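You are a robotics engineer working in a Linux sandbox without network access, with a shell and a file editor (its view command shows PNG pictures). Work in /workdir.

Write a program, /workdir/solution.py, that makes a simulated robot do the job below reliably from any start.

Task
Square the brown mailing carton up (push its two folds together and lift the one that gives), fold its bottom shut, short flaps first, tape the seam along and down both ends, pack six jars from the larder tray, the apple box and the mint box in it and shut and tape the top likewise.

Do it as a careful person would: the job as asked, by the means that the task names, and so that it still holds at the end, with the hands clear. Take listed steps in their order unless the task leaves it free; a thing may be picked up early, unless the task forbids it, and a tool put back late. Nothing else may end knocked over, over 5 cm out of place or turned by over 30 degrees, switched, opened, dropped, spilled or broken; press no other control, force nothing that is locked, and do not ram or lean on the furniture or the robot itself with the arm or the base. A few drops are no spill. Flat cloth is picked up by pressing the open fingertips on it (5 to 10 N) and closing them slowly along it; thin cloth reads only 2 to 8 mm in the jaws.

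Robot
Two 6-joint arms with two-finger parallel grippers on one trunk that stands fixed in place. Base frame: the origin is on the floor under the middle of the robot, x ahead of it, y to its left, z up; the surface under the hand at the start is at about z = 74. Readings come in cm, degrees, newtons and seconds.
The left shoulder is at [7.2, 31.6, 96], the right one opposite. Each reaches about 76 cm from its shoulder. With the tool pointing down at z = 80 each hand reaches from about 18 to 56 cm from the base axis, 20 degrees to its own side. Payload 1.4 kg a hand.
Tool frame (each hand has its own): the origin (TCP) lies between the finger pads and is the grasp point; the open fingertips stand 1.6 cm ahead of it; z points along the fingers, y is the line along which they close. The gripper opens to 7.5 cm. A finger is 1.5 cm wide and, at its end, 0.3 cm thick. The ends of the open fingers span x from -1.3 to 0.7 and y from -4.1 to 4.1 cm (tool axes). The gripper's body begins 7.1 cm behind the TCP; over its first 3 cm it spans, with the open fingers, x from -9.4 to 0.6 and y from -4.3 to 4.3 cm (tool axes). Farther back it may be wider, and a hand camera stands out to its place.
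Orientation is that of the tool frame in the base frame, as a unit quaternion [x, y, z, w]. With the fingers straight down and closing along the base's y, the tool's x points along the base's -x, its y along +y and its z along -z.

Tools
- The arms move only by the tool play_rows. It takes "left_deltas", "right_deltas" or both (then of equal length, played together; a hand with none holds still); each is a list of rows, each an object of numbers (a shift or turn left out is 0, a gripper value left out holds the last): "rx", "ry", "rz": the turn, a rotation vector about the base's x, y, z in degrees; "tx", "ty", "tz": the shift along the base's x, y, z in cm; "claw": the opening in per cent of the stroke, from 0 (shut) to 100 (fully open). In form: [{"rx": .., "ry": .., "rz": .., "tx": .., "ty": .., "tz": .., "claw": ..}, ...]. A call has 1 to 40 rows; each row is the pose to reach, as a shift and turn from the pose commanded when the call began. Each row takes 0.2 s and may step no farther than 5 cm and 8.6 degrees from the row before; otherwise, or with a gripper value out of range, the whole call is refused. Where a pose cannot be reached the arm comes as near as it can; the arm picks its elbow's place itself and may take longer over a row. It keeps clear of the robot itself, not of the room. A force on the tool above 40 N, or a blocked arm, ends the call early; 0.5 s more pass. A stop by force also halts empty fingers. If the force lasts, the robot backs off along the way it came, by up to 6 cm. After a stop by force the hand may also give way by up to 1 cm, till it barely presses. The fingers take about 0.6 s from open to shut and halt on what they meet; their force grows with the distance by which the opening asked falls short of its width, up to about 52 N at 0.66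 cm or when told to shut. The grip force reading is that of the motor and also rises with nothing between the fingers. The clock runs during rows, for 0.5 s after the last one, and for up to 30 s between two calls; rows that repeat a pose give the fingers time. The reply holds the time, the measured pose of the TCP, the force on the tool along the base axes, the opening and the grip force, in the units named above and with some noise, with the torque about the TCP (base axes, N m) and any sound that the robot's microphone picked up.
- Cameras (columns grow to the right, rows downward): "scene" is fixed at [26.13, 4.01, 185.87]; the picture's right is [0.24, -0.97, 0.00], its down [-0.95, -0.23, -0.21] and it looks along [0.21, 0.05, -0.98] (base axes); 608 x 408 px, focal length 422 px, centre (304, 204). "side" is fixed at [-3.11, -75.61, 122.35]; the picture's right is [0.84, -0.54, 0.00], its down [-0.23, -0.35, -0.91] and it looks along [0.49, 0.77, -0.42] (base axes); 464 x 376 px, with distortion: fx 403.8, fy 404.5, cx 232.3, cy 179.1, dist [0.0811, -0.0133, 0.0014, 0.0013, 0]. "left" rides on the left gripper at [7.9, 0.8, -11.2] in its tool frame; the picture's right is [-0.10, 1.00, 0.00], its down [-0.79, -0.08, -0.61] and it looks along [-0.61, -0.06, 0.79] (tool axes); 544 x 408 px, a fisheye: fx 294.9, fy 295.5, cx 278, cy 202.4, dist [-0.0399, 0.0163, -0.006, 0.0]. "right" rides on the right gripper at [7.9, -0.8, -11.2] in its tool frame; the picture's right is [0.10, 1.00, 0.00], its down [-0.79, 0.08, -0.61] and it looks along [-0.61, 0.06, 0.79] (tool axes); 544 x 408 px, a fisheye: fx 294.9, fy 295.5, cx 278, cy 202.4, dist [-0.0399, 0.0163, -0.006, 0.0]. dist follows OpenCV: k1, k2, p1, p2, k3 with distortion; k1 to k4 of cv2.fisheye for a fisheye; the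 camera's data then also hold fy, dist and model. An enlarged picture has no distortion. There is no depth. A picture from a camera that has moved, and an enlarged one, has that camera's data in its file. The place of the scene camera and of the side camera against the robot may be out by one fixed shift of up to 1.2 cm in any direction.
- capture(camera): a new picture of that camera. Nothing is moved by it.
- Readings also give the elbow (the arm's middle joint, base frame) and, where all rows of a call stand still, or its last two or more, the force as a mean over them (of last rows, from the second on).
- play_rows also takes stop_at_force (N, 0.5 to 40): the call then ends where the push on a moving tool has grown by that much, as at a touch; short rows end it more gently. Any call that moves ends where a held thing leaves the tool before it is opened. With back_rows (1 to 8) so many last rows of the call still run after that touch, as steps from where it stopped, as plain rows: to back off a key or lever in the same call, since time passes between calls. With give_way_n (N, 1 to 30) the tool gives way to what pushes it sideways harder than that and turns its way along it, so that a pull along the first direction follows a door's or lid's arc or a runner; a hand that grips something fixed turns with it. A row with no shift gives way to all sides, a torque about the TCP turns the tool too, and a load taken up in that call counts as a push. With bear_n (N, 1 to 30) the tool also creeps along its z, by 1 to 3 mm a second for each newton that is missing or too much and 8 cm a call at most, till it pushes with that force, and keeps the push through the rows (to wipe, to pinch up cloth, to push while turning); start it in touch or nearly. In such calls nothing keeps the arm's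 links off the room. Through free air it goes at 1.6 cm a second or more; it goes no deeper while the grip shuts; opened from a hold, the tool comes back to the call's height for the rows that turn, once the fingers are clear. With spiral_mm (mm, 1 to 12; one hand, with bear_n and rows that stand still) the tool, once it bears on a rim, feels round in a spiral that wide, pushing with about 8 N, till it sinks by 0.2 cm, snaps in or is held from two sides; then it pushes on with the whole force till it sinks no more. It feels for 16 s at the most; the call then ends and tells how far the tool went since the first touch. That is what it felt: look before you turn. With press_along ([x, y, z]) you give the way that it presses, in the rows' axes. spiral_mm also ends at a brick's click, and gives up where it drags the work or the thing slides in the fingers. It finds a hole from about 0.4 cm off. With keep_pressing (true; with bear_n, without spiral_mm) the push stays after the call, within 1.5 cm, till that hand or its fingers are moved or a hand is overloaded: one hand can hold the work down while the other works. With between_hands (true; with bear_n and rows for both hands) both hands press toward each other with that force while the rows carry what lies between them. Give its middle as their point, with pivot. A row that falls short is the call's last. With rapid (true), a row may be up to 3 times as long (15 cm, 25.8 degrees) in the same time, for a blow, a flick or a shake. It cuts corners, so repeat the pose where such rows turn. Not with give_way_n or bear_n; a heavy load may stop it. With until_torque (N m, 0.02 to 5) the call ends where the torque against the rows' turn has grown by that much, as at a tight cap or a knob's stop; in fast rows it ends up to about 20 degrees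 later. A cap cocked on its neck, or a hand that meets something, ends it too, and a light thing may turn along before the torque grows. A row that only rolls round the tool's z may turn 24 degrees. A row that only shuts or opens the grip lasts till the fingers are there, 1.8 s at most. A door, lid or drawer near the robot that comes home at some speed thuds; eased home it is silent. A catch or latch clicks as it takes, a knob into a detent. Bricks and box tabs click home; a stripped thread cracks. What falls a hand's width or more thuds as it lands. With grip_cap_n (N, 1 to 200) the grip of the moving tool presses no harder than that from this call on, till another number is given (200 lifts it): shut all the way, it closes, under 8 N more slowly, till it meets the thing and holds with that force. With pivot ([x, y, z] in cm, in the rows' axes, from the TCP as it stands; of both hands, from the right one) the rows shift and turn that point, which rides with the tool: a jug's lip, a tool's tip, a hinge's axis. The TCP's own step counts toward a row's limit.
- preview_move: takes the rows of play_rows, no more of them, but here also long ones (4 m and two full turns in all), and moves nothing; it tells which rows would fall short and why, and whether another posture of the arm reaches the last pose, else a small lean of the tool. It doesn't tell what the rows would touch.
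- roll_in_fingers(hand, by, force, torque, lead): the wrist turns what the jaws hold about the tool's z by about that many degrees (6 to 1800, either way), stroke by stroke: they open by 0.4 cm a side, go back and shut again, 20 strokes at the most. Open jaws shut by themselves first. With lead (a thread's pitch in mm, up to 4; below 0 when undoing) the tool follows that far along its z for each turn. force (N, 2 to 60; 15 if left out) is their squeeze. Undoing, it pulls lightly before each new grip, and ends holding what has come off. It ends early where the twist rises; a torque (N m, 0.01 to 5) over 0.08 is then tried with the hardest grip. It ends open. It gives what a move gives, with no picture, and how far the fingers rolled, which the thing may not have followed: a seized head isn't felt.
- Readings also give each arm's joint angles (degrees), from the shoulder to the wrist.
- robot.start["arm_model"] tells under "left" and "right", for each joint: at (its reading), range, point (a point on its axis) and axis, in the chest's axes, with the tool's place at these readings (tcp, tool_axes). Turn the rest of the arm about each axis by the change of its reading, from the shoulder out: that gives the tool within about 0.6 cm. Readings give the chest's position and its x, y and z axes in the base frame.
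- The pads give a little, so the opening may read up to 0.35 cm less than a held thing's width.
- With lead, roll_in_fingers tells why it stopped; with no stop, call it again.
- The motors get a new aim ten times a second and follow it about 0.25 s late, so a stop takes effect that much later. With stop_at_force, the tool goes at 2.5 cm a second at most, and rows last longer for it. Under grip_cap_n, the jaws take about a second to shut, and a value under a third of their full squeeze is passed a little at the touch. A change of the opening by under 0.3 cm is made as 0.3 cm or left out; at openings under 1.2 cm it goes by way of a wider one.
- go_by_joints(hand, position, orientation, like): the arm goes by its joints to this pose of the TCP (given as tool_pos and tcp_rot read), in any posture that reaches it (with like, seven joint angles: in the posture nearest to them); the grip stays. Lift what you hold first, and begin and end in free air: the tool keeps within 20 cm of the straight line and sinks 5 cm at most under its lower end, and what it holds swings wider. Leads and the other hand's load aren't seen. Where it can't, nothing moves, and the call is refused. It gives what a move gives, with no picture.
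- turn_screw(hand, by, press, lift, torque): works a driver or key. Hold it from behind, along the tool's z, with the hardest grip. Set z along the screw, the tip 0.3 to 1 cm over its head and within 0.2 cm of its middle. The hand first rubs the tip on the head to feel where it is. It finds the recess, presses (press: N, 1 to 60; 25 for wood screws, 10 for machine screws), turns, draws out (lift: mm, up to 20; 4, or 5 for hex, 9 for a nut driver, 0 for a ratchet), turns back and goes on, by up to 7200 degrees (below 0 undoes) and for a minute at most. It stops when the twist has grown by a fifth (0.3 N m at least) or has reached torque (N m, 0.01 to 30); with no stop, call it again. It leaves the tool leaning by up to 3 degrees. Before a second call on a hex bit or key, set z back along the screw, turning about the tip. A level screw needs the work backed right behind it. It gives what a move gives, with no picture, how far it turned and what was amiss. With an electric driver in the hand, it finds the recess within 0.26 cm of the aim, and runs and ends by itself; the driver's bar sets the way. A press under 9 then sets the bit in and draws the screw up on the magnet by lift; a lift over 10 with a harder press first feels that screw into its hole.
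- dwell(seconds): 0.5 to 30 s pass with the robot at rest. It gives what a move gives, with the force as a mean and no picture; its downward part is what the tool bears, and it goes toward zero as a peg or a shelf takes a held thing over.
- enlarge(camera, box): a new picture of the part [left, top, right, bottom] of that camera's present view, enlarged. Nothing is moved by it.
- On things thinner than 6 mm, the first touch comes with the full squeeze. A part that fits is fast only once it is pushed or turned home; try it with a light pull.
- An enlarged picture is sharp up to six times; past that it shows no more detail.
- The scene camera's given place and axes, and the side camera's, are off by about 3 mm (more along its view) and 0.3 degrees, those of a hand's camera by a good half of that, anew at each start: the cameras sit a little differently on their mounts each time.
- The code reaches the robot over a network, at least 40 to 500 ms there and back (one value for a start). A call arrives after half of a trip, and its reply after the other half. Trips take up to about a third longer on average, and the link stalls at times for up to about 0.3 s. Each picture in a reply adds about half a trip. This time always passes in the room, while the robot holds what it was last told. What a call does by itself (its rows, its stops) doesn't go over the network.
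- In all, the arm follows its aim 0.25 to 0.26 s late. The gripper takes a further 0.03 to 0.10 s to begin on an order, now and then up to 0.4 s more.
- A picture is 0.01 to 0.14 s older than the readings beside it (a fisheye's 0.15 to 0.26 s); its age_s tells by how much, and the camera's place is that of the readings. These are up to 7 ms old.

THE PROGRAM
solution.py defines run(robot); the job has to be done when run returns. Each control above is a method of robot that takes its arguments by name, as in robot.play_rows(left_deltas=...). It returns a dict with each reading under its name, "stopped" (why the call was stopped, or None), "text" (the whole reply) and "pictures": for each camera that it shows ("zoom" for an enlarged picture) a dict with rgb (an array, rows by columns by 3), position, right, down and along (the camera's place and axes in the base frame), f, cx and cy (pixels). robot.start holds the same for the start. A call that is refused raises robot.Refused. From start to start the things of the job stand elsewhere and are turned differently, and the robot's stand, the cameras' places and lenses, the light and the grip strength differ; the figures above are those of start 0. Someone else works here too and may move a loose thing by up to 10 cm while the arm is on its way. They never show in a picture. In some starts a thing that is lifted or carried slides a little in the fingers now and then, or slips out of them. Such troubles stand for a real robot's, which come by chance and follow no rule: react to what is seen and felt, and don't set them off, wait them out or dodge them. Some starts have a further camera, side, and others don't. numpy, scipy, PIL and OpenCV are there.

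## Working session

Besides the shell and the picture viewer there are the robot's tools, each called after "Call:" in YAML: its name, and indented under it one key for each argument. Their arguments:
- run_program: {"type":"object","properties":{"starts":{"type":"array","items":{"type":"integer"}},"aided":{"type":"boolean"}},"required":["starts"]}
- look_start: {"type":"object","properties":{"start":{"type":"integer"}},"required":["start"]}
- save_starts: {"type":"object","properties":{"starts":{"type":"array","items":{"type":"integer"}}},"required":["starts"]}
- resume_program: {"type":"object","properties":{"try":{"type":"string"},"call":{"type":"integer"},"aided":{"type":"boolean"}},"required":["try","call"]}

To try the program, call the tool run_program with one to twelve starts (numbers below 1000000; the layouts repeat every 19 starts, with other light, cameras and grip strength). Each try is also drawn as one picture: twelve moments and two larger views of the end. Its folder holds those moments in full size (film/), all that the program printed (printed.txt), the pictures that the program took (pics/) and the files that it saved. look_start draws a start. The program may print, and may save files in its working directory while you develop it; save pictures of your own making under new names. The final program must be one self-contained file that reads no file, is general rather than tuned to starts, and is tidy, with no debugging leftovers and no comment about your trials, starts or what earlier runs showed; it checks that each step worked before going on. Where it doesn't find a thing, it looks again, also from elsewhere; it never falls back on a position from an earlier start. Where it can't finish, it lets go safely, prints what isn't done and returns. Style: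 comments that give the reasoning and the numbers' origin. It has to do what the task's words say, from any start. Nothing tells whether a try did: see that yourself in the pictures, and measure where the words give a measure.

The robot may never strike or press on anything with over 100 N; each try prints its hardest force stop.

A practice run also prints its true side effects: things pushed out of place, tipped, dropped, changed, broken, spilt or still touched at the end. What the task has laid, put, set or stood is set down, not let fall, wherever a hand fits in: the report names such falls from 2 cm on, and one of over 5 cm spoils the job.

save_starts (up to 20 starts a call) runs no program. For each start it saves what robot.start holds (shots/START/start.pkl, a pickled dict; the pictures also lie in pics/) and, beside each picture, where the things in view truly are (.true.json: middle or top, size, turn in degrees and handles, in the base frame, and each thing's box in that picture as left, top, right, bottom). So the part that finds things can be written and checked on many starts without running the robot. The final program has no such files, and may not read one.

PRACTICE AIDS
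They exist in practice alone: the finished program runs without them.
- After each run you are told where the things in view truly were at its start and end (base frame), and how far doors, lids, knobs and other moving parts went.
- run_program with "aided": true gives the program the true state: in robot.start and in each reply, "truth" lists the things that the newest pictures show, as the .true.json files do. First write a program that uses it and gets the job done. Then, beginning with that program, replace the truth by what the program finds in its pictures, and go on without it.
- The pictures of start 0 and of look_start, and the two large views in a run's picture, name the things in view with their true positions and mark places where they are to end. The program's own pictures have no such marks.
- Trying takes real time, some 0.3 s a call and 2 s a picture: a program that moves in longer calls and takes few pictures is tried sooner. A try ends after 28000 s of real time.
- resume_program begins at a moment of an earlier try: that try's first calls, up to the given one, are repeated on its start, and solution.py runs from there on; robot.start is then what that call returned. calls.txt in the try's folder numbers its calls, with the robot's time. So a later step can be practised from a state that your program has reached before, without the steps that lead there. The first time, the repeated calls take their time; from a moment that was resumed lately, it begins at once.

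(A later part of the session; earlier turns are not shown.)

```bash
cd /workdir && cat src/b_robot.py
```

```text
# -------------------------------------------------------------------- motion

class ArmModel:
    """Where a tool truly is at given joint readings.

    Its 14 numbers: six joint offsets, the shift and the tilt of the arm's foot, and the shift of the camera on its mount.
    """
    USUAL = np.r_[0, 0.4, np.zeros(8), -0.9, np.zeros(3)]
    SPREAD = np.r_[0.4, 0.4, 0.5, 2.5, 2.0, 2.5, 1.5, 1.5, 0.4, 0.3, 0.3, 0.18, 0.18, 0.18]
    SOFT = vec(0.19, 0.19, 0.22, 5.4, 5.6, 6.0)         # degrees that a motor lags its aim for each N m
    GIVE = vec(0.04, 0.025, 0.07, 0.34, 0.51, 0.5)      # degrees that a joint yields behind its motor for each N m
    WEIGHTS = (11.8, 9.8, 6.9, 8.8)                     # N: upper arm, forearm, wrist, hand

    def __init__(self, side, numbers=None):
        self.side = side
        self.numbers = self.USUAL.copy() if numbers is None else numbers
        foot, tilt = vec(6, 30 * hand_sign(side), 92), from_rotvec([*self.numbers[9:11], 0])
        self.foot = Pose(foot - tilt @ foot + self.numbers[6:9], tilt)
        self.mount = Pose(self.numbers[11:14])

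    def torques(self, q, forces=()):
        """Joint torques (N m) of the arm's own weight, and of outside forces given as (point on the tool, force)."""
        shoulder, elbow, pitch, centre, tool = arm_frames(self.side, q)
        s = hand_sign(self.side)
        across = level(90 - s * q[0])
        origins = np.array([vec(6, 30 * s, 0), shoulder, elbow, pitch, centre, centre])
        axes = np.array([-s * EZ, across, across, across, s * np.cross(unit(centre - pitch), across), -s * tool.R[:, 2]])

        def of(point, force):
            return np.sum(np.cross(point - origins, force) * axes, 1) / 100

        middles = [(shoulder + elbow) / 2, (elbow + pitch) / 2, (pitch + centre) / 2, centre + 7 * tool.R[:, 2]]
        own = sum(of(p, -w * EZ) * (np.arange(6) <= k + 1) for k, (p, w) in enumerate(zip(middles, self.WEIGHTS)))
        return own, sum((of(tool(p), f) for p, f in forces), np.zeros(6))

    def true_pose(self, q, read, lag=0.0):
        """The motors' lag behind their aim tells the outside torques, and so how far the joints yield to them."""
        bent = q + self.numbers[:6] + self.GIVE * (self.torques(q)[0] - lag / self.SOFT)
        return self.foot @ arm_frames(self.side, bent)[-1] @ arm_frames(self.side, q)[-1].inv() @ read

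    def joints_for(self, pose, forces=()):
        """The motors' aim that brings the tool to a true pose against outside forces."""
        q = solve_arm(self.side, self.foot.inv() @ pose)[0]
        own, outside = self.torques(q, forces)
        return q - self.numbers[:6] - self.GIVE * (own + outside) - self.SOFT * outside


class Arm:
    """One arm: aim and at are true poses, told and read are the same in the motors' terms.

    It bears a load (point on the tool, weight) and pushes with a force at its contact point.
    """

    def __init__(self, side, reply):
        self.side, self.model, self.told = side, ArmModel(side), None
        self.contact, self.push, self.adrift = TIP, np.zeros(3), False
        self.carry()
        self.take(reply)
        self.aim, self.claw = self.at, 100.0

    def carry(self, balls=np.zeros((0, 4)), point=np.zeros(3), weight=0.0, jaws=0.0):
        self.held, self.load, self.jaws = balls, (point, weight), jaws

    def lost_load(self):
        """Fingers that lose their load close further, or halt with no force."""
        return self.jaws > 0 and (self.gap < 0.8 * self.jaws - 0.1 or self.grip < 3)

    def shape(self, pose=None, claw=None):
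        """The arm, the hand and what it holds as balls."""
        pose = pose or self.aim
        claw = 100 * self.gap / STROKE if self.jaws else self.claw if claw is None else claw
        return np.vstack([arm_and_hand(self.side, pose, claw), placed(pose, self.held)])

    def take(self, reply):
        s = self.side
        self.q = np.delete(np.array(reply[s + "_joint angles"], float), 2)
        self.read = Pose(reply[s + "_tool_pos"], Rotation.from_quat(reply[s + "_tcp_rot"]).as_matrix())
        self.told = self.told or self.read
        self.lag = solve_arm(s, self.told)[0] - solve_arm(s, self.read)[0]
        self.at = self.model.true_pose(self.q, self.read, self.lag)
        self.force = np.array(reply[s + "_ft_force"], float)
        self.gap = float(reply[s + "_finger_gap"])
        self.grip = float(reply[s + "_finger_force"])

    def catch_up(self):
        """A stop leaves the motors' aim unknown by some millimetres; in free air they lag it only by the load."""
        self.lag = -self.model.SOFT * self.model.torques(self.q, [(self.load[0], -self.load[1] * EZ)])[1]
        self.told = arm_frames(self.side, solve_arm(self.side, self.read)[0] + self.lag)[-1]
        self.at, self.adrift = self.model.true_pose(self.q, self.read, self.lag), False

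    def refit(self, model):
        """Takes up a new model; the arm stays where it is."""
        self.model = model
        self.aim = self.at = model.true_pose(self.q, self.read, self.lag)

    def joints_for(self, pose, push):
        return self.model.joints_for(pose, [(self.load[0], -self.load[1] * EZ), (self.contact, -push)])

    def command(self, pose, push):
        return arm_frames(self.side, np.clip(self.joints_for(pose, push), LIMITS[:, 0] + 0.5, LIMITS[:, 1] - 0.5))[-1]

    def room(self, pose, push=np.zeros(3)):
        """Degrees to the nearest joint limit at this true pose."""
        q = self.joints_for(pose, push)
        return min(solve_arm(self.side, self.model.foot.inv() @ pose)[1], np.min(q - LIMITS[:, 0]), np.min(LIMITS[:, 1] - q))


class Rig:
    """The robot, driven by true poses in the scene camera's frame."""

    def __init__(self, robot):
        self.robot = robot
        self.arms = {s: Arm(s, robot.start) for s in SIDES}
        self.left, self.right = self.arms["left"], self.arms["right"]
        self.obstacles = {"bench": Block(Pose((50, 0, TABLE - 20)), (200, 300, 40)),
                          "stand": STAND,
                          "trunk": Block(Pose((-11, 0, 110)), (20, 32, 60))}    # as far as preview_move tells
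        self.scene_drop, self.wood, self.heard = 0.0, {}, ""
        self.scene = View(robot.start["pictures"]["scene"])

    def call(self, name, **args):
        try:
            reply = getattr(self.robot, name)(**args)
        except self.robot.Refused as refusal:
            for arm in self.arms.values():
                arm.told, arm.aim, arm.adrift = arm.read, arm.at, True
            raise Failed("a call was refused: %s" % refusal)
        if "left_tool_pos" in reply:
            # A row that falls short ends the call just as a stop does.
            reply["stopped"] = reply["stopped"] or "".join(re.findall(r"out of reach.*", reply["text"]))
            for arm in self.arms.values():
                if reply["stopped"]:
                    arm.told, arm.adrift = None, True
                arm.take(reply)
        self.heard += " ".join(re.findall(r"heard:(.*)", reply.get("text", "")))
        return reply

    def break_off(self):
        """Both arms go on from where they are; one that was pressing is still in touch with its work."""
        for arm in self.arms.values():
            arm.aim, arm.push, arm.adrift = arm.at, np.zeros(3), arm.adrift or bool(arm.push.any())

    def play(self, tracks, **options):
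        """Plays equally long lists of (pose, claw, push), one a hand; tells whether they ended at a touch that was asked for.

        The rows go on after one that falls short, and after a flap that slid between the fingers was reported as lost.
        """
        sides = list(tracks)
        todo = list(zip(*tracks.values()))
        if any(self.arms[s].room(tracks[s][-1][0]) < -25 for s in sides):
            raise Failed("the work is out of reach")
        while todo:
            # Any stop takes the push off both hands, so the idle one is told its place again.
            for side, arm in self.arms.items():
                if side not in sides and arm.push.any() and arm.told is arm.read:
                    sides, todo = sides + [side], [e + ((arm.aim, arm.claw, arm.push),) for e in todo]
            last, rows = [self.arms[s].told for s in sides], []
            for i, entries in enumerate(todo):
                told = [self.arms[s].command(pose, push) for s, (pose, _, push) in zip(sides, entries)]
                # Pushes and loads lengthen the motors' steps: split those that pass a row's limits.
                n = math.ceil(max(max(d / 4.9, a / 8.5, 0.01) for d, a in (p.gap(t) for p, t in zip(last, told))))
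                if rows and len(rows) + n > 40:
                    break
                rows += [([p.toward(t, (k + 1) / n) for p, t in zip(last, told)], i) for k in range(n)]
                last = told
            args, done = dict(options), rows[-1][1]
            for k, side in enumerate(sides):
                arm = self.arms[side]
                deltas = [np.r_[t[k].p - arm.told.p, rotvec(t[k].R @ arm.told.R.T), todo[i][k][1]] for t, i in rows]
                args[side + "_deltas"] = [dict(zip(("tx", "ty", "tz", "rx", "ry", "rz", "claw"), map(float, d))) for d in deltas]
                arm.told, (arm.aim, arm.claw, arm.push) = last[k], todo[done][k]
            stopped = self.call("play_rows", **args)["stopped"]
            lost = [side for side, arm in self.arms.items() if arm.lost_load()]
            if re.search("left the tool|out of reach", stopped) and not lost:
                row = re.search(r"row (\d+)", stopped)
                done = rows[min(int(row.group(1)), len(rows)) - 1][1] if row else 0
                todo = todo[done + 1:] or (todo[-1:] if len(todo) > 1 else [])
                if not todo and "out of reach" in stopped and any(change(self.arms[s].at, self.arms[s].aim) > 2.5 for s in sides):
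                    self.break_off()
                    raise Failed("an arm cannot get to its work")
            elif stopped or lost:
                pressing = any(arm.push.any() for arm in self.arms.values())
                self.break_off()
                if lost:
                    self.arms[lost[0]].carry()
                    raise Failed("a thing slipped out of the %s hand" % lost[0])
                if pressing or "stop_at_force" not in options:
                    raise Failed("an arm ran into something")
                return True
            else:
                todo = todo[done + 1:]
        return False

    def move(self, left=None, right=None, claw=None, push=None, step=3.0, turn=7.0, rows=1, hold=0, **options):
        """Straight moves through a pose or a list of poses; two hands pass their n-th poses together.

        claw and push are one value or one for each side; a push grows over the first leg.
        """
        goals = {s: g if isinstance(g, list) else [g] for s, g in zip(SIDES, (left, right)) if g is not None}
        legs = max(len(g) for g in goals.values())
        claws, pushes = ({s: v.get(s) if isinstance(v, dict) else v for s in goals} for v in (claw, push))
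        tracks = {s: [] for s in goals}
        last = {s: self.arms[s].aim for s in goals}
        for k in range(legs):
            nxt = {s: g[min(k, len(g) - 1)] for s, g in goals.items()}
            gaps = [last[s].gap(nxt[s]) for s in goals]
            n = max(rows, math.ceil(max(max(d / step, a / turn) for d, a in gaps)))
            for s in goals:
                arm = self.arms[s]
                c = arm.claw if claws[s] is None else claws[s]
                f = arm.push if pushes[s] is None else pushes[s] * np.ones(3)
                tracks[s] += [(last[s].toward(nxt[s], t), c, f + (arm.push - f) * (1 - t) * (k == 0))
                              for t in np.arange(1, n + 1) / n]
            last = nxt
        for track in tracks.values():
            track += track[-1:] * hold
        return self.play(tracks, **options)

    def clearance(self, side, pose, claw=None):
        """How far an arm at this pose would be from the nearest thing, the other arm included."""
        balls = self.arms[side].shape(pose, claw)
        other = Balls(self.arms["right" if side == "left" else "left"].shape())
        return min(own_room(side, pose), *(o.distance(balls) for o in [*self.obstacles.values(), other]))

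    def travel(self, side, goal, claw=None, margin=2.5):
        """Brings a hand to a pose through free air, rising or drawing back at either end as far as is needed."""
        arm = self.arms[side]
        start, claw = arm.aim, arm.claw if claw is None else claw
        if start is goal and claw == arm.claw and not arm.adrift:
            return
        wide = max(claw, arm.claw)
        ends = [(p, self.clearance(side, p, wide)) for p in (start, goal)]

        def ways_out(p):
            raised = [eased(side, p.shifted(h * EZ)) for h in (4, 9, 15, 22)]
            return [p] + [r for r in raised + [p.shifted(-d * p.R[:, 2]) for d in (5, 10)] if solve_arm(side, r)[1] > 2]

        @functools.lru_cache(None)
        def spare(a, b):
            # Near its ends a path cannot keep more distance than the ends themselves do.
            return min(self.clearance(side, p, wide) + 0.2 - min(margin, *(c + 0.2 * p.gap(e)[0] for e, c in ends))
                       for p in glide(side, a, b))

        high = eased(side, Pose((30, 38 * hand_sign(side), 104), down(0, 20)))
        routes = [[start, *[p for p in vias if p not in (None, start, goal)], goal]
                  for vias in itertools.product(ways_out(start), (None, high), ways_out(goal))]
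        routes.sort(key=lambda r: sum(a.gap(b)[0] for a, b in zip(r, r[1:])))
        route = next((r for r in routes if all(spare(a, b) >= 0 for a, b in zip(r, r[1:]))), None)
        if route is None:
            route = max(routes, key=lambda r: min(spare(a, b) for a, b in zip(r, r[1:])))
            if min(spare(a, b) for a, b in zip(route, route[1:])) < 0.5 - margin:
                raise Failed("the %s arm has no free way" % side)
        path = [p for a, b in zip(route, route[1:]) for p in glide(side, a, b)]
        self.play({side: [(p, claw, np.zeros(3)) for p in path + path[-1:]]})
        if arm.adrift:
            arm.catch_up()

    def feel(self, poses, way=-EZ, most=1.5):
        """Feels for a surface that the hands should meet at these poses; tells how much sooner each one met it."""
        found = {}
        for depth in np.arange(0.2, most, 0.3):
            self.move(**{s: p.shifted(depth * way) for s, p in poses.items() if s not in found}, step=0.5)
            for side, pose in poses.items():
                arm = self.arms[side]
                if side not in found and -arm.force @ way > 6:    # friction alone reads up to 4 N
                    found[side] = (pose(arm.contact) - arm.at(arm.contact)) @ way
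            if len(found) == len(poses):
                break
        return found

    def _placed(self, camera, picture):
        view = View(picture)
        view.wood = self.wood.get(camera)
        if camera in SIDES:
            arm = self.arms[camera]
            view.pose = arm.at @ arm.model.mount @ arm.read.inv() @ view.pose
        elif camera == "scene":
            view.pose = view.pose.shifted(-self.scene_drop * EZ)
        return view

    def look(self, camera="scene"):
        return self._placed(camera, self.call("capture", camera=camera)["pictures"][camera])

    def zoom(self, camera, box):
        reply = self.call("enlarge", camera=camera, box=[int(round(b)) for b in box])
        return self._placed(camera, reply["pictures"]["zoom"])

    def close_up(self, point, half):
        """An enlarged scene picture that shows at least half cm round the point."""
        size = vec(*self.scene.rgb.shape[1::-1])
        reach = half * self.scene.f[0] / ((point - self.scene.pose.p) @ self.scene.pose.R[:, 2])
        reach = size * min(reach / size[1], 0.5)
        middle = np.clip(self.scene.pixel(point), reach, size - reach)
        return self.zoom("scene", [*(middle - reach), *(middle + reach)])
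```

```bash
cd /workdir && cat src/e_world.py src/f_plan.py
```

```text
# ------------------------------------------------------- things and their holds

HOVER = 7.0       # the height over a grip from which a thing is looked at, and to which it is lifted
UPRIGHT, ON_SIDE, ON_FACE, UPSIDE_DOWN = np.eye(3), rot(EY, 90), rot(EX, 90), rot(EX, 180)


def claw_for(gap):
    return 100 * min(gap, STROKE) / STROKE


def underhand(hold):
    """Whether one finger lies under what they grip."""
    return bool(abs(hold.R[2, 1]) >= 0.25)


def backed_off(hold, distance):
    """A hold left straight upward, or along the fingers if it is underhand."""
    return hold.shifted(distance * (-hold.R[:, 2] if underhand(hold) else EZ))


def top_grip(yaw, lean):
    """The pads on the upper 1.8 cm of a jar or box; the hand leans toward its camera."""
    return tip_at(vec(0, 0, -0.7), down(yaw, -lean), vec(-0.3, 0, 0.5))


class Thing:
    """A loose thing. Its kind has a shape (balls), a weight (N) that acts at its middle, and its rests, the proper one first.

    home is where it was first taken from; a fallen one has yet to be found, in whatever rest.
    slack is how far it can slide down between the fingers and still be held.
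    """
    squeeze, slack = 200, 1.75

    def __init__(self, name, pose=None):
        self.name, self.pose, self.home, self.fallen = name, pose, None, False

    @property
    def centre(self):
        return self.pose(self.middle)

    @property
    def rest(self):
        return max(self.rests, key=lambda r: r.pose.R[2] @ self.pose.R[2])

    @property
    def top(self):
        """Where fingertips can press on it."""
        return vec(*self.centre[:2], np.max(self.shape()[:, 2:].sum(1)))

    def shape(self, pose=None):
        return placed(pose or self.pose, self.balls)

    def distance(self, balls):
        return Balls(self.shape()).distance(balls)

    def grips(self):
        """By its top while it stands; else across its middle, at a slant that lets the hand stand it up."""
        if self.rest is self.rests[0]:
            return [top_grip(yaw, -lean) for lean in range(0, 71, 10) for yaw in self.yaws]
        return [tip_at(self.middle, down(yaw, s * lean), vec(-0.3, 0, 0.7))
                for lean in (40, 55, 30, 70, 90, 110, 125, 145, 170, 10) for s in (1, -1) for yaw in self.yaws]


class Jar(Thing):
    weight, middle, tall, yaws = 1.5, vec(0, 0, -JAR_HEIGHT / 2), JAR_HEIGHT, range(0, 360, 30)
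    balls = np.vstack([ring(vec(0, 0, z), JAR_RADIUS - 0.8, 8, 0.8) for z in (-0.8, -5.8)] + [chain((0, 0, -2.5), (0, 0, -4.1), JAR_RADIUS)])
    whole = [(0.7, ("gold", "red", "label"), JAR_SOLIDS), (0.3, ("gold",), LID_SOLIDS)]
    rests = [Rest(UPRIGHT, middle, JAR_HEIGHT / 2, [(1, ("gold",), LID_SOLIDS)], (0, 0, 0), 2.1, 0, 0.4),
             Rest(ON_SIDE, middle, JAR_RADIUS, whole, middle, 2.1, 360, 0.3),
             Rest(UPSIDE_DOWN, middle, JAR_HEIGHT / 2, whole, middle, 2.1, 0, 0.3)]

    def jaws(self, grip):
        """Its width between the fingers in this grip."""
        return 2 * JAR_RADIUS


class Box(Thing):
    weight, middle, tall, yaws = 0.5, vec(0, 0, -BOX[2] / 2), BOX[2], range(0, 360, 90)
    balls = np.column_stack([brick(BOX * (-0.5, -0.5, -1) + 0.7, BOX * (0.5, 0.5, 0) - 0.7), np.full(27, 0.85)])
    squeeze = 12      # light card is spoilt by a hard grip

    def __init__(self, name, colour):
        Thing.__init__(self, name)
        whole = [(1, (colour, "label"), BOX_SOLIDS)]
        # The label sits nearer to the top, which tells the ends of a lying box apart.
        self.rests = [Rest(UPRIGHT, self.middle, BOX[2] / 2, whole, (0, 0, 0), 1.5, 180, 0.28),
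                      Rest(ON_FACE, self.middle, BOX[1] / 2, whole + [(-0.1, (colour,), LABEL_SOLIDS)], self.middle, 1.5, 360, 0.3),
                      Rest(ON_SIDE, self.middle, BOX[0] / 2, whole, self.middle, 1.5, 180, 0.3)]

    def jaws(self, grip):
        return BOX[0] if abs(grip.R[0, 1]) > 0.7 else BOX[1]


class Gun(Thing):
    weight, middle, slack = 3.7, vec(4, 1.5, 0), 4.3
    balls = np.vstack([ring(HUB + z * EZ, 4.0, 14, 1.35) for z in (-1.5, 1.3)] + [
        chain((-12, 0, 0), (0, 0, 0), 1.3), chain(ROLLER - 1.7 * EZ, ROLLER + 1.7 * EZ, ROLLER_RADIUS),
        chain((15.5, 0, -2), (15.5, 0, 2), 0.9), chain((16, -3, -2.2), (1, -2, -2.2), 0.7),
        chain((15.5, 0, -2.2), (9, 2, -2.2), 0.7), chain((-1, -0.8, -2.2), (-1, 3, -2.2), 0.7)])
    rests = [Rest(UPRIGHT, middle, GUN_Z, [(1, ("red",), GUN_SOLIDS)], HUB + 2.5 * EZ, 3.3, 360, 0.42),
             Askew(ON_ROLL[0])]

    @property
    def rest(self):
        return self.rests[int(self.pose.R[2, 2] < LYING_FLAT)]

    @property
    def top(self):
        return self.pose(HUB) + (GUN_Z * abs(self.pose.R[2, 2]) + ROLL_RADIUS * np.linalg.norm(self.pose.R[2, :2])) * EZ

    def jaws(self, grip):
        return 5.2 if grip.p[0] > 0 else 2.2

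    def grips(self):
        """A fallen gun is taken across its roll and plate, or by its handle from any side."""
        if self.rest is self.rests[0]:
            return HANDLE_GRIPS
        grips = [Pose(HUB + 3.7 * level(np.clip(way, -150, -60)) - 0.2 * EZ, tool_axes(-level(way), level(way + camera)))
                 for way in sorted(range(-180, 30, 15), key=lambda w: abs(w + 90)) for camera in (90, -90)]
        grips += [Pose((x, 0, 0), rot(EX, face + roll) @ down(yaw, lean)) @ Pose(0.5 * EZ)
                  for roll in (0, 20, -20) for x in (-3.6, -6) for face in (0, 90, 180, 270)
                  for yaw, lean in ((0, 25), (0, 45), (0, 10), (180, 0), (180, 25), (180, -25))]
        return [g for g in grips if (self.pose @ g).R[2, 2] < -0.3 and all(
            self.distance(placed(backed_off(self.pose @ g, back), hand_shape(min(self.jaws(g) + 3, STROKE)))) > gap
            for back, gap in ((0, 0.5), (3, 0.5), (HOVER, 2)))]


# Only with the camera over the roll can the arm reach all the poses of taping; where the gun lies at first,
# it can only be reached with the camera toward the handle's end.
TAPE_GRIP = Pose((-1.6, 0, -0.7), down(180))
HANDLE_GRIPS = [Pose((-3.4, 0, z), rot(EX, roll) @ down(0, lean)) for roll in (0, 20, -20) for z in (-0.7, 0.2)
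                for lean in (25, 12, 38, 50)] + [TAPE_GRIP] + [Pose((-3.4, 0, -0.7), down(180, lean)) for lean in (15, 30)]


def tilted(gun, angle):
    """The gun that lies flat at this pose, raised over the rim of its roll and the end of its handle."""
    rim = HUB + ROLL_RADIUS * level(110.6) - GUN_Z * EZ
    return gun @ Pose(-0.5 * EZ * (angle > 0)).turned(level(20.6), -angle, rim)


# The carton's frame lies under its middle, z toward the flaps that are worked on, x toward the left arm.
# The flaps are named by the way they face; FIRST and SECOND are the long ones in the order of folding.
NEAR, FAR, FIRST, SECOND = range(4)
FACING = (EX, -EX, -EY, EY)
HALF_LONG, HALF_WIDE, HINGE_TO_EDGE = (LONG + CARD) / 2, (WIDE + CARD) / 2, 7.6
# Height of the long flaps' hinges with the carton on its open flaps, and on its shut bottom; the short ones' lie 0.4 lower.
ON_FLAPS, ON_BOTTOM, FLOOR = 17.2, 9.8, 0.75


def flap_frame(flap, height, angle):
    """At the middle of a flap's hinge: x out of its outer face, z toward its free edge. Upright is 0 degrees, shut 90."""
    out, short = FACING[flap], flap in (NEAR, FAR)
    along = np.cross(EZ, out)
    hinge = out * (HALF_LONG if short else HALF_WIDE) + (height - 0.4 * short) * EZ
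    return Pose(hinge, np.column_stack([out, along, EZ])).turned(along, -angle)


def on_flap(flap, height, angle, radius, shift=0.0):
    return flap_frame(flap, height, angle)(CARD / 2, 0, radius) + shift


class Carton:
    """The opened carton; skew is the angle by which its walls are out of square."""

    def __init__(self, pose, height, angles=(0, 0, 0, 0), skew=0.0, taped=False):
        self.pose, self.height, self.angles, self.skew, self.taped = pose, height, list(angles), skew, taped

    @property
    def lying(self):
        return self.pose.R[2, 2] < 0.5

    @property
    def middle(self):
        return self.pose(0, 0, self.height - DEEP / 2)

    def changed(self, pose=None, skew=None, flap=None, angle=None):
        angles = [angle if k == flap else a for k, a in enumerate(self.angles)]
        return Carton(pose or self.pose, self.height, angles, self.skew if skew is None else skew, self.taped)

    def released(self):
        """With neither hand nor tape on them, flaps spring back to 52 degrees; a long one keeps the short ones down."""
        angles = [a if k < FIRST and max(self.angles[FIRST:]) > 30 else min(a, 52) for k, a in enumerate(self.angles)]
        return Carton(self.pose, self.height, angles, self.skew)

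    def panels(self):
        """The four walls and the four flaps, each as its frame (see flap_frame), half width and length."""
        sin, cos = level(self.skew)[1::-1]
        along, across = WIDE / 2 * sin, WIDE / 2 * (1 - cos)
        sheared = [Pose(across * EY).turned(EZ, self.skew, LONG / 2 * FACING[k] + across * EY) for k in (NEAR, FAR)]
        sheared += [Pose((along, 2 * across, 0)), Pose((-along, 0, 0))]
        walls = [(k, 180, ((WIDE, LONG)[k >= FIRST] + CARD * cos) / 2, self.height - 0.4 * (k < FIRST)) for k in range(4)]
        flaps = [(k, a, (7.2, LONG / 2)[k >= FIRST], HINGE_TO_EDGE) for k, a in enumerate(self.angles)]
        return [(self.pose @ sheared[k] @ flap_frame(k, self.height, a), half, length) for k, a, half, length in walls + flaps]

    def distance(self, balls):
        return min(Block(frame @ Pose((0, 0, length / 2)), (CARD, 2 * half, length)).distance(balls) for frame, half, length in self.panels())


# Squaring, in the flat carton's frame. The lower long wall stays on the bench; the short wall to its right swings up.
LEFT_STOP, RIGHT_LIFT = vec(-0.3, -0.3, 1.6), vec(-0.3, -STROKE / 2, 1.6)
SWING_Y = FLAT_LONG / 2 - LONG
FLAT = 2        # degrees at which the short walls of the flat carton stand
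# Seen from above, the upper wall hides the others unless they are some 15 degrees out of square.
LYING_SKEWS = (0, *range(-88, -15, 2))
STANDING_SKEWS = range(-14, 15, 2)


def drag(side):
    """Shut fingertips on top of the flat carton; leaning, they reach further."""
    return tip_at(vec(-2, 11 * hand_sign(side), 1.0), down(0, 20, -30 * hand_sign(side)))


def left_stop(apart=0.0, rise=0.0):
    """The shut left fingers stand on the bench at the left fold, leaning out so that the wall can rise past them."""
    return tip_at(vec(-2, FLAT_LONG / 2 + apart, 0.33 + rise), rot(EX, -30) @ down(), LEFT_STOP)


def right_lift(angle, apart=0.0, rise=0.0):
    """The outer right finger's inner face on the right fold, with the short wall raised to this angle."""
    fold = vec(-2, SWING_Y, 0.23 + rise) + rot(EX, -angle) @ vec(0, -WIDE, 0) - apart * EY
    return tip_at(fold, rot(EX, 14 + angle / 6) @ down(), RIGHT_LIFT)


def right_straddle(angle, lean=12, drop=1.45):
    """The right hand astride the upper right corner: one finger beside the short wall, the other on top of the carton."""
    a = math.radians(angle)
    corner = vec(-2, SWING_Y - WIDE * math.cos(a), 0.7 + WIDE * math.sin(a))
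    point = corner + vec(0, drop / math.tan(a) - CARD / math.sin(a), -drop)
    return tip_at(point, rot(EY, -22) @ rot(EX, lean) @ down(), RIGHT_LIFT)


def tube(flat, angle):
    """The carton that lay flat there, its bottom flaps toward the robot, with its short walls raised to this angle."""
    middle = vec(FLAT_WIDE / 2, SWING_Y + LONG / 2 - WIDE / 2 * math.cos(math.radians(angle)), WIDE / 2 + CARD)
    return Carton(flat @ Pose(middle, np.column_stack([EY, -EZ, -EX])), ON_FLAPS, skew=angle - 90)


SLANTS = (42, 36, 48, 30, 54)


def flap_hold(height, slant, bend):
    """The left hand on the upper long flap. It comes in at a slant and bends the flap out, as a level wrist is out of reach."""
    hold = Pose((0.5, -HALF_WIDE, height + 5.9), tool_axes(rot(EY, slant) @ -EZ, EX))
    return hold.turned(EX, bend, vec(0, -HALF_WIDE, height))


def raising(carton, goal, slant):
    """The left hand's way from the carton as it lies or stands to where it is to stand; the carton keeps 2 cm above the bench."""
    tall, start = carton.height + HINGE_TO_EDGE, carton.pose
    middle, hull = vec(0, 0, tall / 2), brick((-11, -7.85, 0), (11, 7.85, tall))
    turn, path = wrap(heading(goal.R[:, 0]) - heading(start.R[:, 0])), []
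    for t in np.linspace(0, 1, 13):
        R = rot(EZ, t * turn) @ start.R @ rot(EX, 90 * t * carton.lying)
        pose = tip_at((1 - t) * start(middle) + t * goal(middle), R, middle)
        pose = pose.shifted((TABLE + 2 * min(1, 8 * t) - pose(hull)[:, 2].min()) * EZ)
        path.append(pose @ flap_hold(carton.height, slant, (18 - 8 * t) * carton.lying))
    return path


# Folding, in the carton's frame. The empty carton weighs 1 N and a flap resists with 3 to 4 N, so every
# push on a flap has to point mostly downward, or the carton slides or tips.
TIP_EDGE = vec(0.3, 0, 1.6)
FORK_X = {FIRST: 8.2, SECOND: 6.5}


def short_fold(flap, height, angle):
    """The nearly level backs of the shut right fingers on a short flap's edge; late in the fold, their tips on its face."""
    R = rot(EX, -14 if flap == FAR else -8) @ down(heading(-FACING[flap]), -30)
    up_the_back = np.interp(angle, [0, 45, 65, 75], [3, 2.4, 2, 0])
    point = on_flap(flap, height, angle, np.interp(angle, [65, 75], [HINGE_TO_EDGE, 5.6]), -0.5 * EY)
    return tip_at(point, R, vec(-0.5, 0, 1.6) + up_the_back * vec(-0.69, 0, -0.72))


def spreading(height):
    """The shut right fingers between the long flaps, 1.6 cm below their edges: in the middle, and against either one."""
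    return [tip_at(vec(0, y, height + 6), rot(EX, -30) @ down(0, -10)) for y in (0, 8.8, -9.5, 0)]


def bar(height, rise):
    """The right hand laid on its back: fingertips and heel, 11 cm apart, hold both short flaps down."""
    return tip_at(vec(5.8, 2.8, height - 0.22 + rise), rot(EX, -2 * max(rise - 2, 0)) @ down(180, -35), vec(-0.5, 0, 1.6))


def fork(flap, height, angle, wider=0.0):
    """The left hand astride a long flap, and its opening. The outer pad bears on the edge, where it does not slip,
    and the inner fingertip keeps it there; then the hand stands up and opens, so that both tips end on the lid."""
    out = FACING[flap]
    axis = np.cross(out, EZ)
    if flap == FIRST:
        gap = np.interp(angle, [0, 10, 20, 30, 40, 52, 62, 72, 82, 90], [3.1, 2.25, 1.65, 1.2, 0.8, 0.8, 1.7, 2.6, 3.1, 3.3])
        roll = np.interp(angle, [52, 62, 72, 82, 90], [50, 44, 22, 8, 0])
    else:       # the hand stands up early, so that the inner tip crosses the first flap's edge 1.3 cm above it
        gap = np.interp(angle, [0, 20, 40, 52, 60, 68, 90], [3.6, 2.6, 2.0, 2.0, 3.4, 4.8, 4.8])
        roll = np.interp(angle, [52, 62, 72, 82, 90], [50, 24, 8, 3, 0])
    R = rot(axis, roll) @ down(180, 58)
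    depth = np.interp(angle, [0, 40, 60, 80], [1.8, 1.6, 1.6, 1.9])
    point = on_flap(flap, height, angle, HINGE_TO_EDGE, FORK_X[flap] * EX) - depth * rot(axis, max(angle, roll)) @ EZ
    return tip_at(point, R, vec(0.5, np.sign(out @ R[:, 1]) * (gap + wider) / 2, 1.6)), gap + wider


def pin(height):
    """The shut right fingers on the first long flap, 2 cm clear of the arc of the second one's edge."""
    return tip_at(on_flap(FIRST, height, 90, 5.0, -2 * EX), down(-90, 18), TIP_EDGE)


def corner_holds(height):
    """The left fingers on the lid's near corner. The hand leans far out, so that the forearm passes beside the gun's handle;
    the fingers stay side by side, since the edge of one that lies flat on the lid digs into it."""
    return [tip_at(vec(9.3, -6.3, height + 0.25), rot(level(90 + toward), -lean) @ down(toward + roll), TIP_EDGE)
            for lean, toward, roll in ((55, 140, 30), (60, 140, 15), (64, 130, 15))]


# The roller's way round the near corner (x, height over the lid, the gun's pitch), clear of the corner itself.
ROUND_CORNER = ((10.3, 1.5, 38), (12.2, 1.5, 44), (13.1, 0.6, 48), (13.1, -1.3, 50))


def gun_at(height, x, z, pitch, y=0.0):
    """The gun in the carton's frame, by its roller's place over the lid; at no pitch it hangs straight down."""
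    R = rot(EY, pitch) @ np.column_stack([-EZ, -EX, EY])
    return tip_at(vec(x, y, height + 0.25 + z), R, ROLLER)


# Where the standing carton's end walls are pinched to lay it down: level with its weight, and 4 cm beside it.
PINCH = vec(0, 4, 10.8)
PINCH_TIPS = dict(left=vec(-0.5, 0, 1.6), right=vec(0.6, 0, 1.6))
PINCH_LYING = PINCH[1] + HALF_WIDE + CARD / 2       # its height when the carton lies
PINCH_CLEAR = 17.5                                  # and when the carton's farthest corner swings 1.5 cm over the bench
BEFORE_PINCH = Pose(-EY)                            # where it stands beforehand, seen from the spot where it is laid down


def lid_drag(side, height=ON_FLAPS, off_seam=5.5):
    """Shut fingertips on opposite ends of the two long flaps, where they have the most leverage to turn the carton."""
    s = hand_sign(side)
    return tip_at(vec(9 * s, -off_seam * s, height + 0.25), down(-130 - 15 * s, 36))


def pinch(side, axis, apart=0.0):
    """One corner of a shut hand's tips on an end wall, so that the carton can swing round the axis frame's x."""
    R = down(160, 60) @ rot(EZ, -90) if side == "left" else down(-40, 55) @ rot(EZ, 65)
    return axis @ tip_at((HALF_LONG + CARD / 2 + apart) * hand_sign(side) * EX, R, PINCH_TIPS[side])


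def beside_pinch(side, axis):
    pose = pinch(side, axis, 2)
    return pose.shifted(3 * EZ - 5 * pose.R[:, 2])


def laid_down(spot):
    """The taped carton as it lies with its pinched places over this spot, its open flaps toward the robot."""
    return Carton(spot @ Pose((0, PINCH[2] - ON_BOTTOM - HINGE_TO_EDGE, HALF_WIDE + CARD / 2), np.column_stack([EX, -EZ, EY])), ON_BOTTOM)


# Places in the carton for six jars and then the boxes: x, y, the hand's heading, its lean toward the camera, and the offset
# at which it comes down. They are the outcome of a numerical search for the widest gap, 0.9 cm, that hand and load keep
# on their way down from the flaps and from what is packed before.
Slot = collections.namedtuple("Slot", "x y yaw lean dx dy")
SLOTS = [Slot(*s) for s in (
    (4.3, 4.7, 279, 2, -0.8, -1.0), (7.9, 0.3, 169, 3, -0.7, -1.8), (4.3, -4.4, 133, 10, -2.1, 0.6), (0.9, -0.1, 186, 0, -1.4, 0.2),
    (-2.0, -4.7, 90, 3, -2.9, 0.9), (-1.5, 4.7, 274, 3, -2.9, -0.9), (-7.7, -2.6, 363, 23, 0.7, 2.3), (-7.2, 4.0, 309, 5, 0.2, -0.6))]


def slot_pose(slot, tall):
    return Pose((slot.x, slot.y, FLOOR + tall), rot(EZ, slot.yaw))


# ------------------------------------------------------------------ planning

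def best(candidates, margins, enough=2.0):
    """The first candidate with enough margin everywhere, or else the one whose least margin is greatest; and that margin."""
    found, most = None, -np.inf
    for candidate in candidates:
        least = np.inf
        for margin in margins(candidate):
            least = min(least, margin)
            if least <= most:
                break
        else:
            found, most = candidate, least
            if most >= enough:
                break
    return found, most


def places(xs, ys, yaws, near):
    """Poses on a grid at the height of a given one, the nearest to it first."""
    poses = [(x, y, yaw) for x in xs for y in ys for yaw in yaws]
    poses.sort(key=lambda p: math.hypot(p[0] - near.p[0], p[1] - near.p[1], wrap(p[2] - heading(near.R[:, 0])) / 4))
    return (place(*p, near.p[2]) for p in poses)


class Work:
    """The room that a stage of the job takes, in the carton's frame: holds (side, pose, claw), loose shapes, and the
    points that need the bench under them."""

    def __init__(self, holds, shapes, feet):
        self.holds, self.shapes, self.feet = holds, shapes, feet

    def at(self, frame):
        return Work([(s, frame @ p, c) for s, p, c in self.holds], [placed(frame, b) for b in self.shapes], frame(self.feet))


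def squaring_work():
    holds = [("left", left_stop(1.2), 0), ("right", right_lift(2, 1.2), 100)] + [("right", right_lift(a), 100) for a in (50, 90)]
    holds += [("right", right_straddle(a), 100) for a in (92, 132)] + [(s, drag(s), 0) for s in SIDES]
    wall = lattice((-FLAT_WIDE / 2, -WIDE, 0), (FLAT_WIDE / 2, 0, 0))
    shapes = [lattice((-FLAT_WIDE / 2, -FLAT_LONG / 2, 0.5), (FLAT_WIDE / 2, FLAT_LONG / 2, 0.5)),
              placed(Pose((0, FLAT_LONG / 2, 0), rot(EX, -135)), wall)]
    return Work(holds, shapes, brick((-6, -FLAT_LONG / 2, 0), (6, FLAT_LONG / 2, 0)))


def raising_work(carton, goal, slant):
    path = raising(carton, goal, slant)
    poses = [path[0].shifted(-5 * path[0].R[:, 2]), *path[::2], goal @ flap_hold(carton.height, slant, 0)]
    return Work([("left", p, 60) for p in poses], [], [])


def sealing_work(height):
    guns = [gun_at(height, *p) for p in ((-16, -5, -10), (-10, 1.7, 0), (8, 1.2, 25), (12.55, -5, 50), (12.55, -5, 26))]
    holds = [("right", short_fold(f, height, a), 0) for f in (NEAR, FAR) for a in (0, 45, 105)]
    holds += [("left", fork(f, height, a)[0], 60) for f in (FIRST, SECOND) for a in (0, 52, 90)]
    holds += [("right", bar(height, 0), 0), ("right", bar(height, 6), 0), ("right", pin(height), 0)]
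    holds += [("right", g @ TAPE_GRIP, 30) for g in guns]
    holds += [("right", pose, 0) for pose in spreading(height)]
    if height == ON_BOTTOM:
        for k, slot in enumerate(SLOTS):
            hold = slot_pose(slot, JAR_HEIGHT if k < 6 else BOX[2]) @ top_grip(0, slot.lean)
            holds += [("left" if k < 6 else "right", hold.shifted(rise * EZ), 75) for rise in (0, 6)]
    body = lattice((-11.4, -7.9, 0), (11.4, 7.9, height + FLAP), 2.5)
    return Work(holds, [body] + [placed(g, Gun.balls) for g in guns], brick((-7, -3.5, 0), (7, 3.5, 0)) * (1.25 if height == ON_FLAPS else 1))


def laying_work():
    """In the frame of the spot over which the carton is laid down."""
    first, raised, last = BEFORE_PINCH @ Pose(PINCH), Pose((0, 3, PINCH_CLEAR)), Pose((0, 0, PINCH_LYING))
    holds = [(s, p, 0) for s in SIDES for p in (BEFORE_PINCH @ lid_drag(s), beside_pinch(s, first), pinch(s, raised),
                                                pinch(s, last), beside_pinch(s, last))]
    return Work(holds, [lattice((-11.4, -9, 0), (11.4, 15, 18), 2.5)], brick((-8.7, -6, 0), (8.7, 3.4, 0)))
```

```bash
cd /workdir && grep -n "STAND\|def own_room" -A0 src/*.py; sed -n '/^def own_room/,/^def /p' src/a_base.py; sed -n '/^STAND/,/^$/p' src/a_base.py; sed -n '/^def eased/,/^def /p' src/a_base.py; cat selfc.py | head -60; cat rg.py; cat src/g_strip.py
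```

```text
src/a_base.py:246:def own_room(side, pose):
--
src/a_base.py:251:    return min(Balls(own).distance(placed(pose, hand_shape(STROKE))), STAND.distance(chain(pitch, centre, 6.5)))
--
src/a_base.py:285:STAND = Block(Pose((0, 0, 80)), (32, 86, 8))      # the plate that carries both arms
--
src/b_robot.py:118:                          "stand": STAND,
--
src/e_world.py:207:STANDING_SKEWS = range(-14, 15, 2)
--
src/i_job.py:265:        self.see_carton(self.maybe[::2], skews=STANDING_SKEWS if height == ON_FLAPS else ())
--
src/i_job.py:605:        self.see_carton(self.maybe, self.in_work, () if stiff else LYING_SKEWS if self.carton.lying else STANDING_SKEWS)
def own_room(side, pose):
    """How far a hand is from its own arm's foot and upper link, and its wrist from the stand, less the gap that the
    robot keeps from them."""
    shoulder, elbow, pitch, centre, _ = arm_frames(side, solve_arm(side, pose)[0])
    own = np.vstack([chain(shoulder - 12 * EZ, shoulder, 5), chain(shoulder, elbow, 5)])
    return min(Balls(own).distance(placed(pose, hand_shape(STROKE))), STAND.distance(chain(pitch, centre, 6.5)))


def lattice(low, high, pitch=2.0):
STAND = Block(Pose((0, 0, 80)), (32, 86, 8))      # the plate that carries both arms

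def eased(side, pose, about=None, room=6):
    """The pose, with the fingers tipped away from the shoulder as far as it takes to reach it."""
    across = level(90 + heading(pose.p - vec(6, 30 * hand_sign(side), 0)))
    poses = [pose.turned(across, -lean, about) for lean in range(0, 61, 4)]
    return max(poses, key=lambda p: min(solve_arm(side, p)[1], room))


# -------------------------------------------------------------------- shapes

def chain(a, b, radius):
exec(open('off.py').read())
import sys
def states(run):
    out={}
    with open('runs/%s/states.pkl'%run,'rb') as f:
        while True:
            try: n,arms,T=pickle.load(f)
            except EOFError: break
            out[n]=(arms,T)
    return out
def loadjob(run,k):
    class R: start={}
    return begin(R(),run,str(k))
if __name__=='__main__':
  for run in ('077_start208','077_start214','077_start209'):
    job=loadjob(run,3); rig=job.rig
    slant,m=job.slant_for(job.carton,job.standing); print(run,'slant',slant,m)
    hold=flap_hold(job.carton.height,slant,18); goal=job.carton.pose@hold.shifted(-5*hold.R[:,2])
    def play(tracks,**o):
        for i,(p,c,f) in enumerate(tracks['left']):
            q=rig.left.joints_for(p,f); hand=placed(p,hand_shape(7.5))
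            sh,el,pi,ce,_=arm_frames('left',q)
            up=Balls(chain(sh,el,3.6)).distance(hand); ft=Balls(chain((6,30,84),(6,30,96),4)).distance(hand)
            fo=Balls(chain(el,pi,3.5)).distance(hand[hand_shape(7.5)[:,0]>2])
            print(i+1,p.p.round(1),q.round(0),'upper %.1f foot %.1f fore %.1f stand %.1f'%(up,ft,fo,rig.obstacles['stand'].distance(arm_and_hand('left',p,100))), 'other %.1f'%Balls(rig.right.shape()).distance(arm_and_hand('left',p,100)))
    rig.play=play
    rig.travel('left',goal,100)
# rg.py: right_gun offline with ideal moves, from the state of a run
exec(open('/workdir/selfc.py').read().split("if __name__")[0])
import time
from multiprocessing import Pool
def trial(arg):
    job=loadjob('084_start229',5); v,D=loadsee('runs/086_start229/find311')
    for n,t in D['things'].items():
        if n not in('bench','stand','trunk'): job.things[n]=t
    for t in job.loose(): t.fallen=False
    gun=job.things['tape gun']; log=[]
    if arg is not None:
        x,y,yaw,kind=arg
        R=rot(EZ,yaw)@(rot(EX,177) if kind==0 else ON_ROLL[kind-1] if kind<3 else np.eye(3))
        gun.pose=tip_at(vec(x,y,TABLE-((Askew.CORNERS-HUB)@R[2]).min()),R,HUB)
        if min(t.distance(gun.shape()) for n,t in job.things.items() if n not in('bench','tape gun'))<0.3: return arg,None
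    for s in SIDES: job.rig.arms[s].aim=job.rig.arms[s].at=READY[s]; job.rig.arms[s].push=np.zeros(3)
    Bench.note=lambda self,*a:log.append('drag%s'%a[3][:2].round(0)) if a[0]=='drag' else 0
    job.rig.travel=job.rig.move=lambda *a,**k:0; job.rig.feel=lambda *a,**k:{}
    job.refind=lambda t,*a:0
    def shift(t,m):
        p=m[0]; a=math.degrees(math.acos(np.clip(p.R[2,2],-1,1))); log.append('%s->%s %.0f'%(m[1][0][0],p(HUB)[:2].round(0),a))
        t.pose=place(*p.p[:2],heading(p.R[:,0]),TABLE+GUN_Z) if a<55 else p
    job.shift=shift; t0=time.process_time()
    try: job.right_gun(gun); r='ok'
    except Failed as e: r='FAIL '+str(e)
    return arg,r,log,round(time.process_time()-t0)
if __name__=='__main__':
    rng=np.random.default_rng(int(sys.argv[2]) if len(sys.argv)>2 else 0)
    args=[None]+[(round(rng.uniform(48,70)),round(rng.uniform(-46,-15)),round(rng.uniform(0,360)),[0,0,0,1,2,0][k%6]) for k in range(int(sys.argv[1]))]
    with Pool(2) as P:
        for r in P.imap(trial,args):
            if r[1]: print(*r,flush=True)


# -------------------------------------------------------------------- taping

def gun_start(height):
    """Where the gun is brought to hang: beyond the far end, its roller a hand's width over the bench."""
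    return -19, 7 - height, -15


class Strip:
    """One strip of tape: up the far end, along the seam and down the near end, where tilting the gun back cuts it.

    The tape takes from 3 N on, and is heard coming off the roll. A push would make the roller jump at the corners,
    so it is lifted round them.
    """
    END = HALF_LONG + CARD / 2 + ROLLER_RADIUS
    DOWN = -4.5     # just short of the end walls' middle: a strip that crosses it snaps, and a new one starts

    def __init__(self, rig, carton):
        self.rig, self.frame, self.height = rig, carton.pose, carton.height
        self.stop, self.fix, self.harder = (*gun_start(self.height), 0, 0), np.zeros(3), 1.0
        rig.right.contact, rig.right.held, rig.heard = TAPE_GRIP.inv()(ROLLER), placed(TAPE_GRIP.inv(), Gun.balls), ""

    def miss(self):
        """From the roller to where it should be."""
        arm = self.rig.right
        return vec(self.stop[0], 0, self.stop[1] + self.height + 0.25) - self.frame.inv()(arm.at(arm.contact))

    def go(self, *stops, step=0.8):
        """Each stop: the roller's x and height over the lid, the gun's pitch, and the push along x and z. Tells what was heard."""
        rows, before = [], len(self.rig.heard)
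        for goal in stops:
            change = np.abs(np.subtract(goal, self.stop))
            n = math.ceil(max(math.hypot(*change[:2]) / step, change[2] / 4, change[3:].max() / 2, 0.1))
            for x, z, pitch, along, up in np.linspace(self.stop, goal, n + 1)[1:]:
                gun = self.frame @ gun_at(self.height, x, z, pitch).shifted(self.fix)
                rows.append((gun @ TAPE_GRIP, 0, self.harder * self.frame.R @ vec(along, 0, up)))
            self.stop = goal
        self.rig.play(dict(right=rows + rows[-1:]))
        Bench.note(self, "roller", self.stop[:2], self.miss())
        return self.rig.heard[before:]

    def settle(self, keep):
        """Friction leaves the roller, 18 cm from the fingers, up to a centimetre off: aim that much further."""
        for _ in range(3):
            if np.abs(self.miss()).max() < 0.45:
                break
            self.fix += 0.8 * self.miss()
            self.go(self.stop)
        self.fix *= keep

    def lay(self, *stops, first=False):
        """Rolls on under pressure; where no tape comes off, goes over it again harder. Tells whether the strip goes on."""
        back, before = self.stop, len(self.rig.heard)
        for _ in range(3):
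            self.go(*stops)
            if first:
                self.rig.heard = self.rig.heard.rpartition("snap")[2]
            if "snap" in self.rig.heard or np.abs(self.miss()).max() > 2:
                break
            if "rip" in self.rig.heard[before:]:
                return True
            self.harder += 0.2
            self.go(back)
        return False

    def begin(self):
        end = self.END
        self.go((-end - 1, self.DOWN, -10, 0, 0), step=1.5)
        self.settle(EY)
        if not self.lay((-end, self.DOWN, -10, 6.5, 0), (-end, -3.2, -7.5, 6.5, 0.7), first=True):
            return False
        # Pressed on the wall the roller reads 0.45 cm too deep; more than that, and the lid begins further on.
        self.frame = self.frame @ Pose(np.clip(-0.7 * (self.miss()[0] + 0.45), -0.4, 0.6) * EX)
        self.go((-end, -0.9, -3, 6.5, 0.7))
        self.go((-12.7, -0.7, -3, 0.5, 0), (-12.7, 1, -1, 0.5, 0), (-11.8, 1.7, 0, 0, 0), (-10.2, 1.7, 0, 0, 0))
        self.settle(EX + EY)
        self.go((-10.2, 1.2, 0, 0, -8))
        self.fix[0] = 0
        return bool(np.abs(self.miss()).max() < 2) and self.lay((-3, 1.2, 5, 0.5, -8))

    def end(self):
        end = self.END
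        if not (self.lay((4, 1.2, 12, 0.5, -8)) and self.lay((8, 1.2, 25, 0.5, -8), (10.1, 1.2, 36, 0.3, -7.5))):
            return False
        # On the lid the roller reads 0.35 cm low; any more or less is an error of height that holds for the corner too.
        self.frame = self.frame.shifted(np.clip(0.35 - self.miss()[2], -0.7, 0.7) * EZ)
        self.go(*[(*stop, 0, 0) for stop in ROUND_CORNER])
        self.settle(EY + EZ)
        self.harder = 1.0
        self.go((end, -1.3, 50, -6, 0))
        self.fix[2] = 0
        if not self.lay((end, -3.4, 52, -6, -0.5)):
            return False
        # The blade meets the tape at a pitch of 35 to 45 degrees.
        sounds = (self.go((end, self.DOWN, pitch, -5.5, 0)) for pitch in (53, 44, 36, 28))
        return any(heard.rfind("snap") > heard.rfind("rip") for heard in sounds)

    def let_up(self):
        """Takes the roller off the carton, wherever the strip has ended."""
        x, z, pitch = self.stop[:3]
        if z < 0:
            self.go((math.copysign(13.2, x), z, pitch, 0, 0), (math.copysign(16, x), z, min(pitch, 30), 0, 0))
        else:
            self.go((x, z + 0.5, pitch, 0, 0), (x, z + 6, min(pitch, 30), 0, 0))

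    def leave(self):
        self.go((self.stop[0], 6, self.stop[2], 0, 0), (-6, 8, 0, 0, 0), step=2)
```

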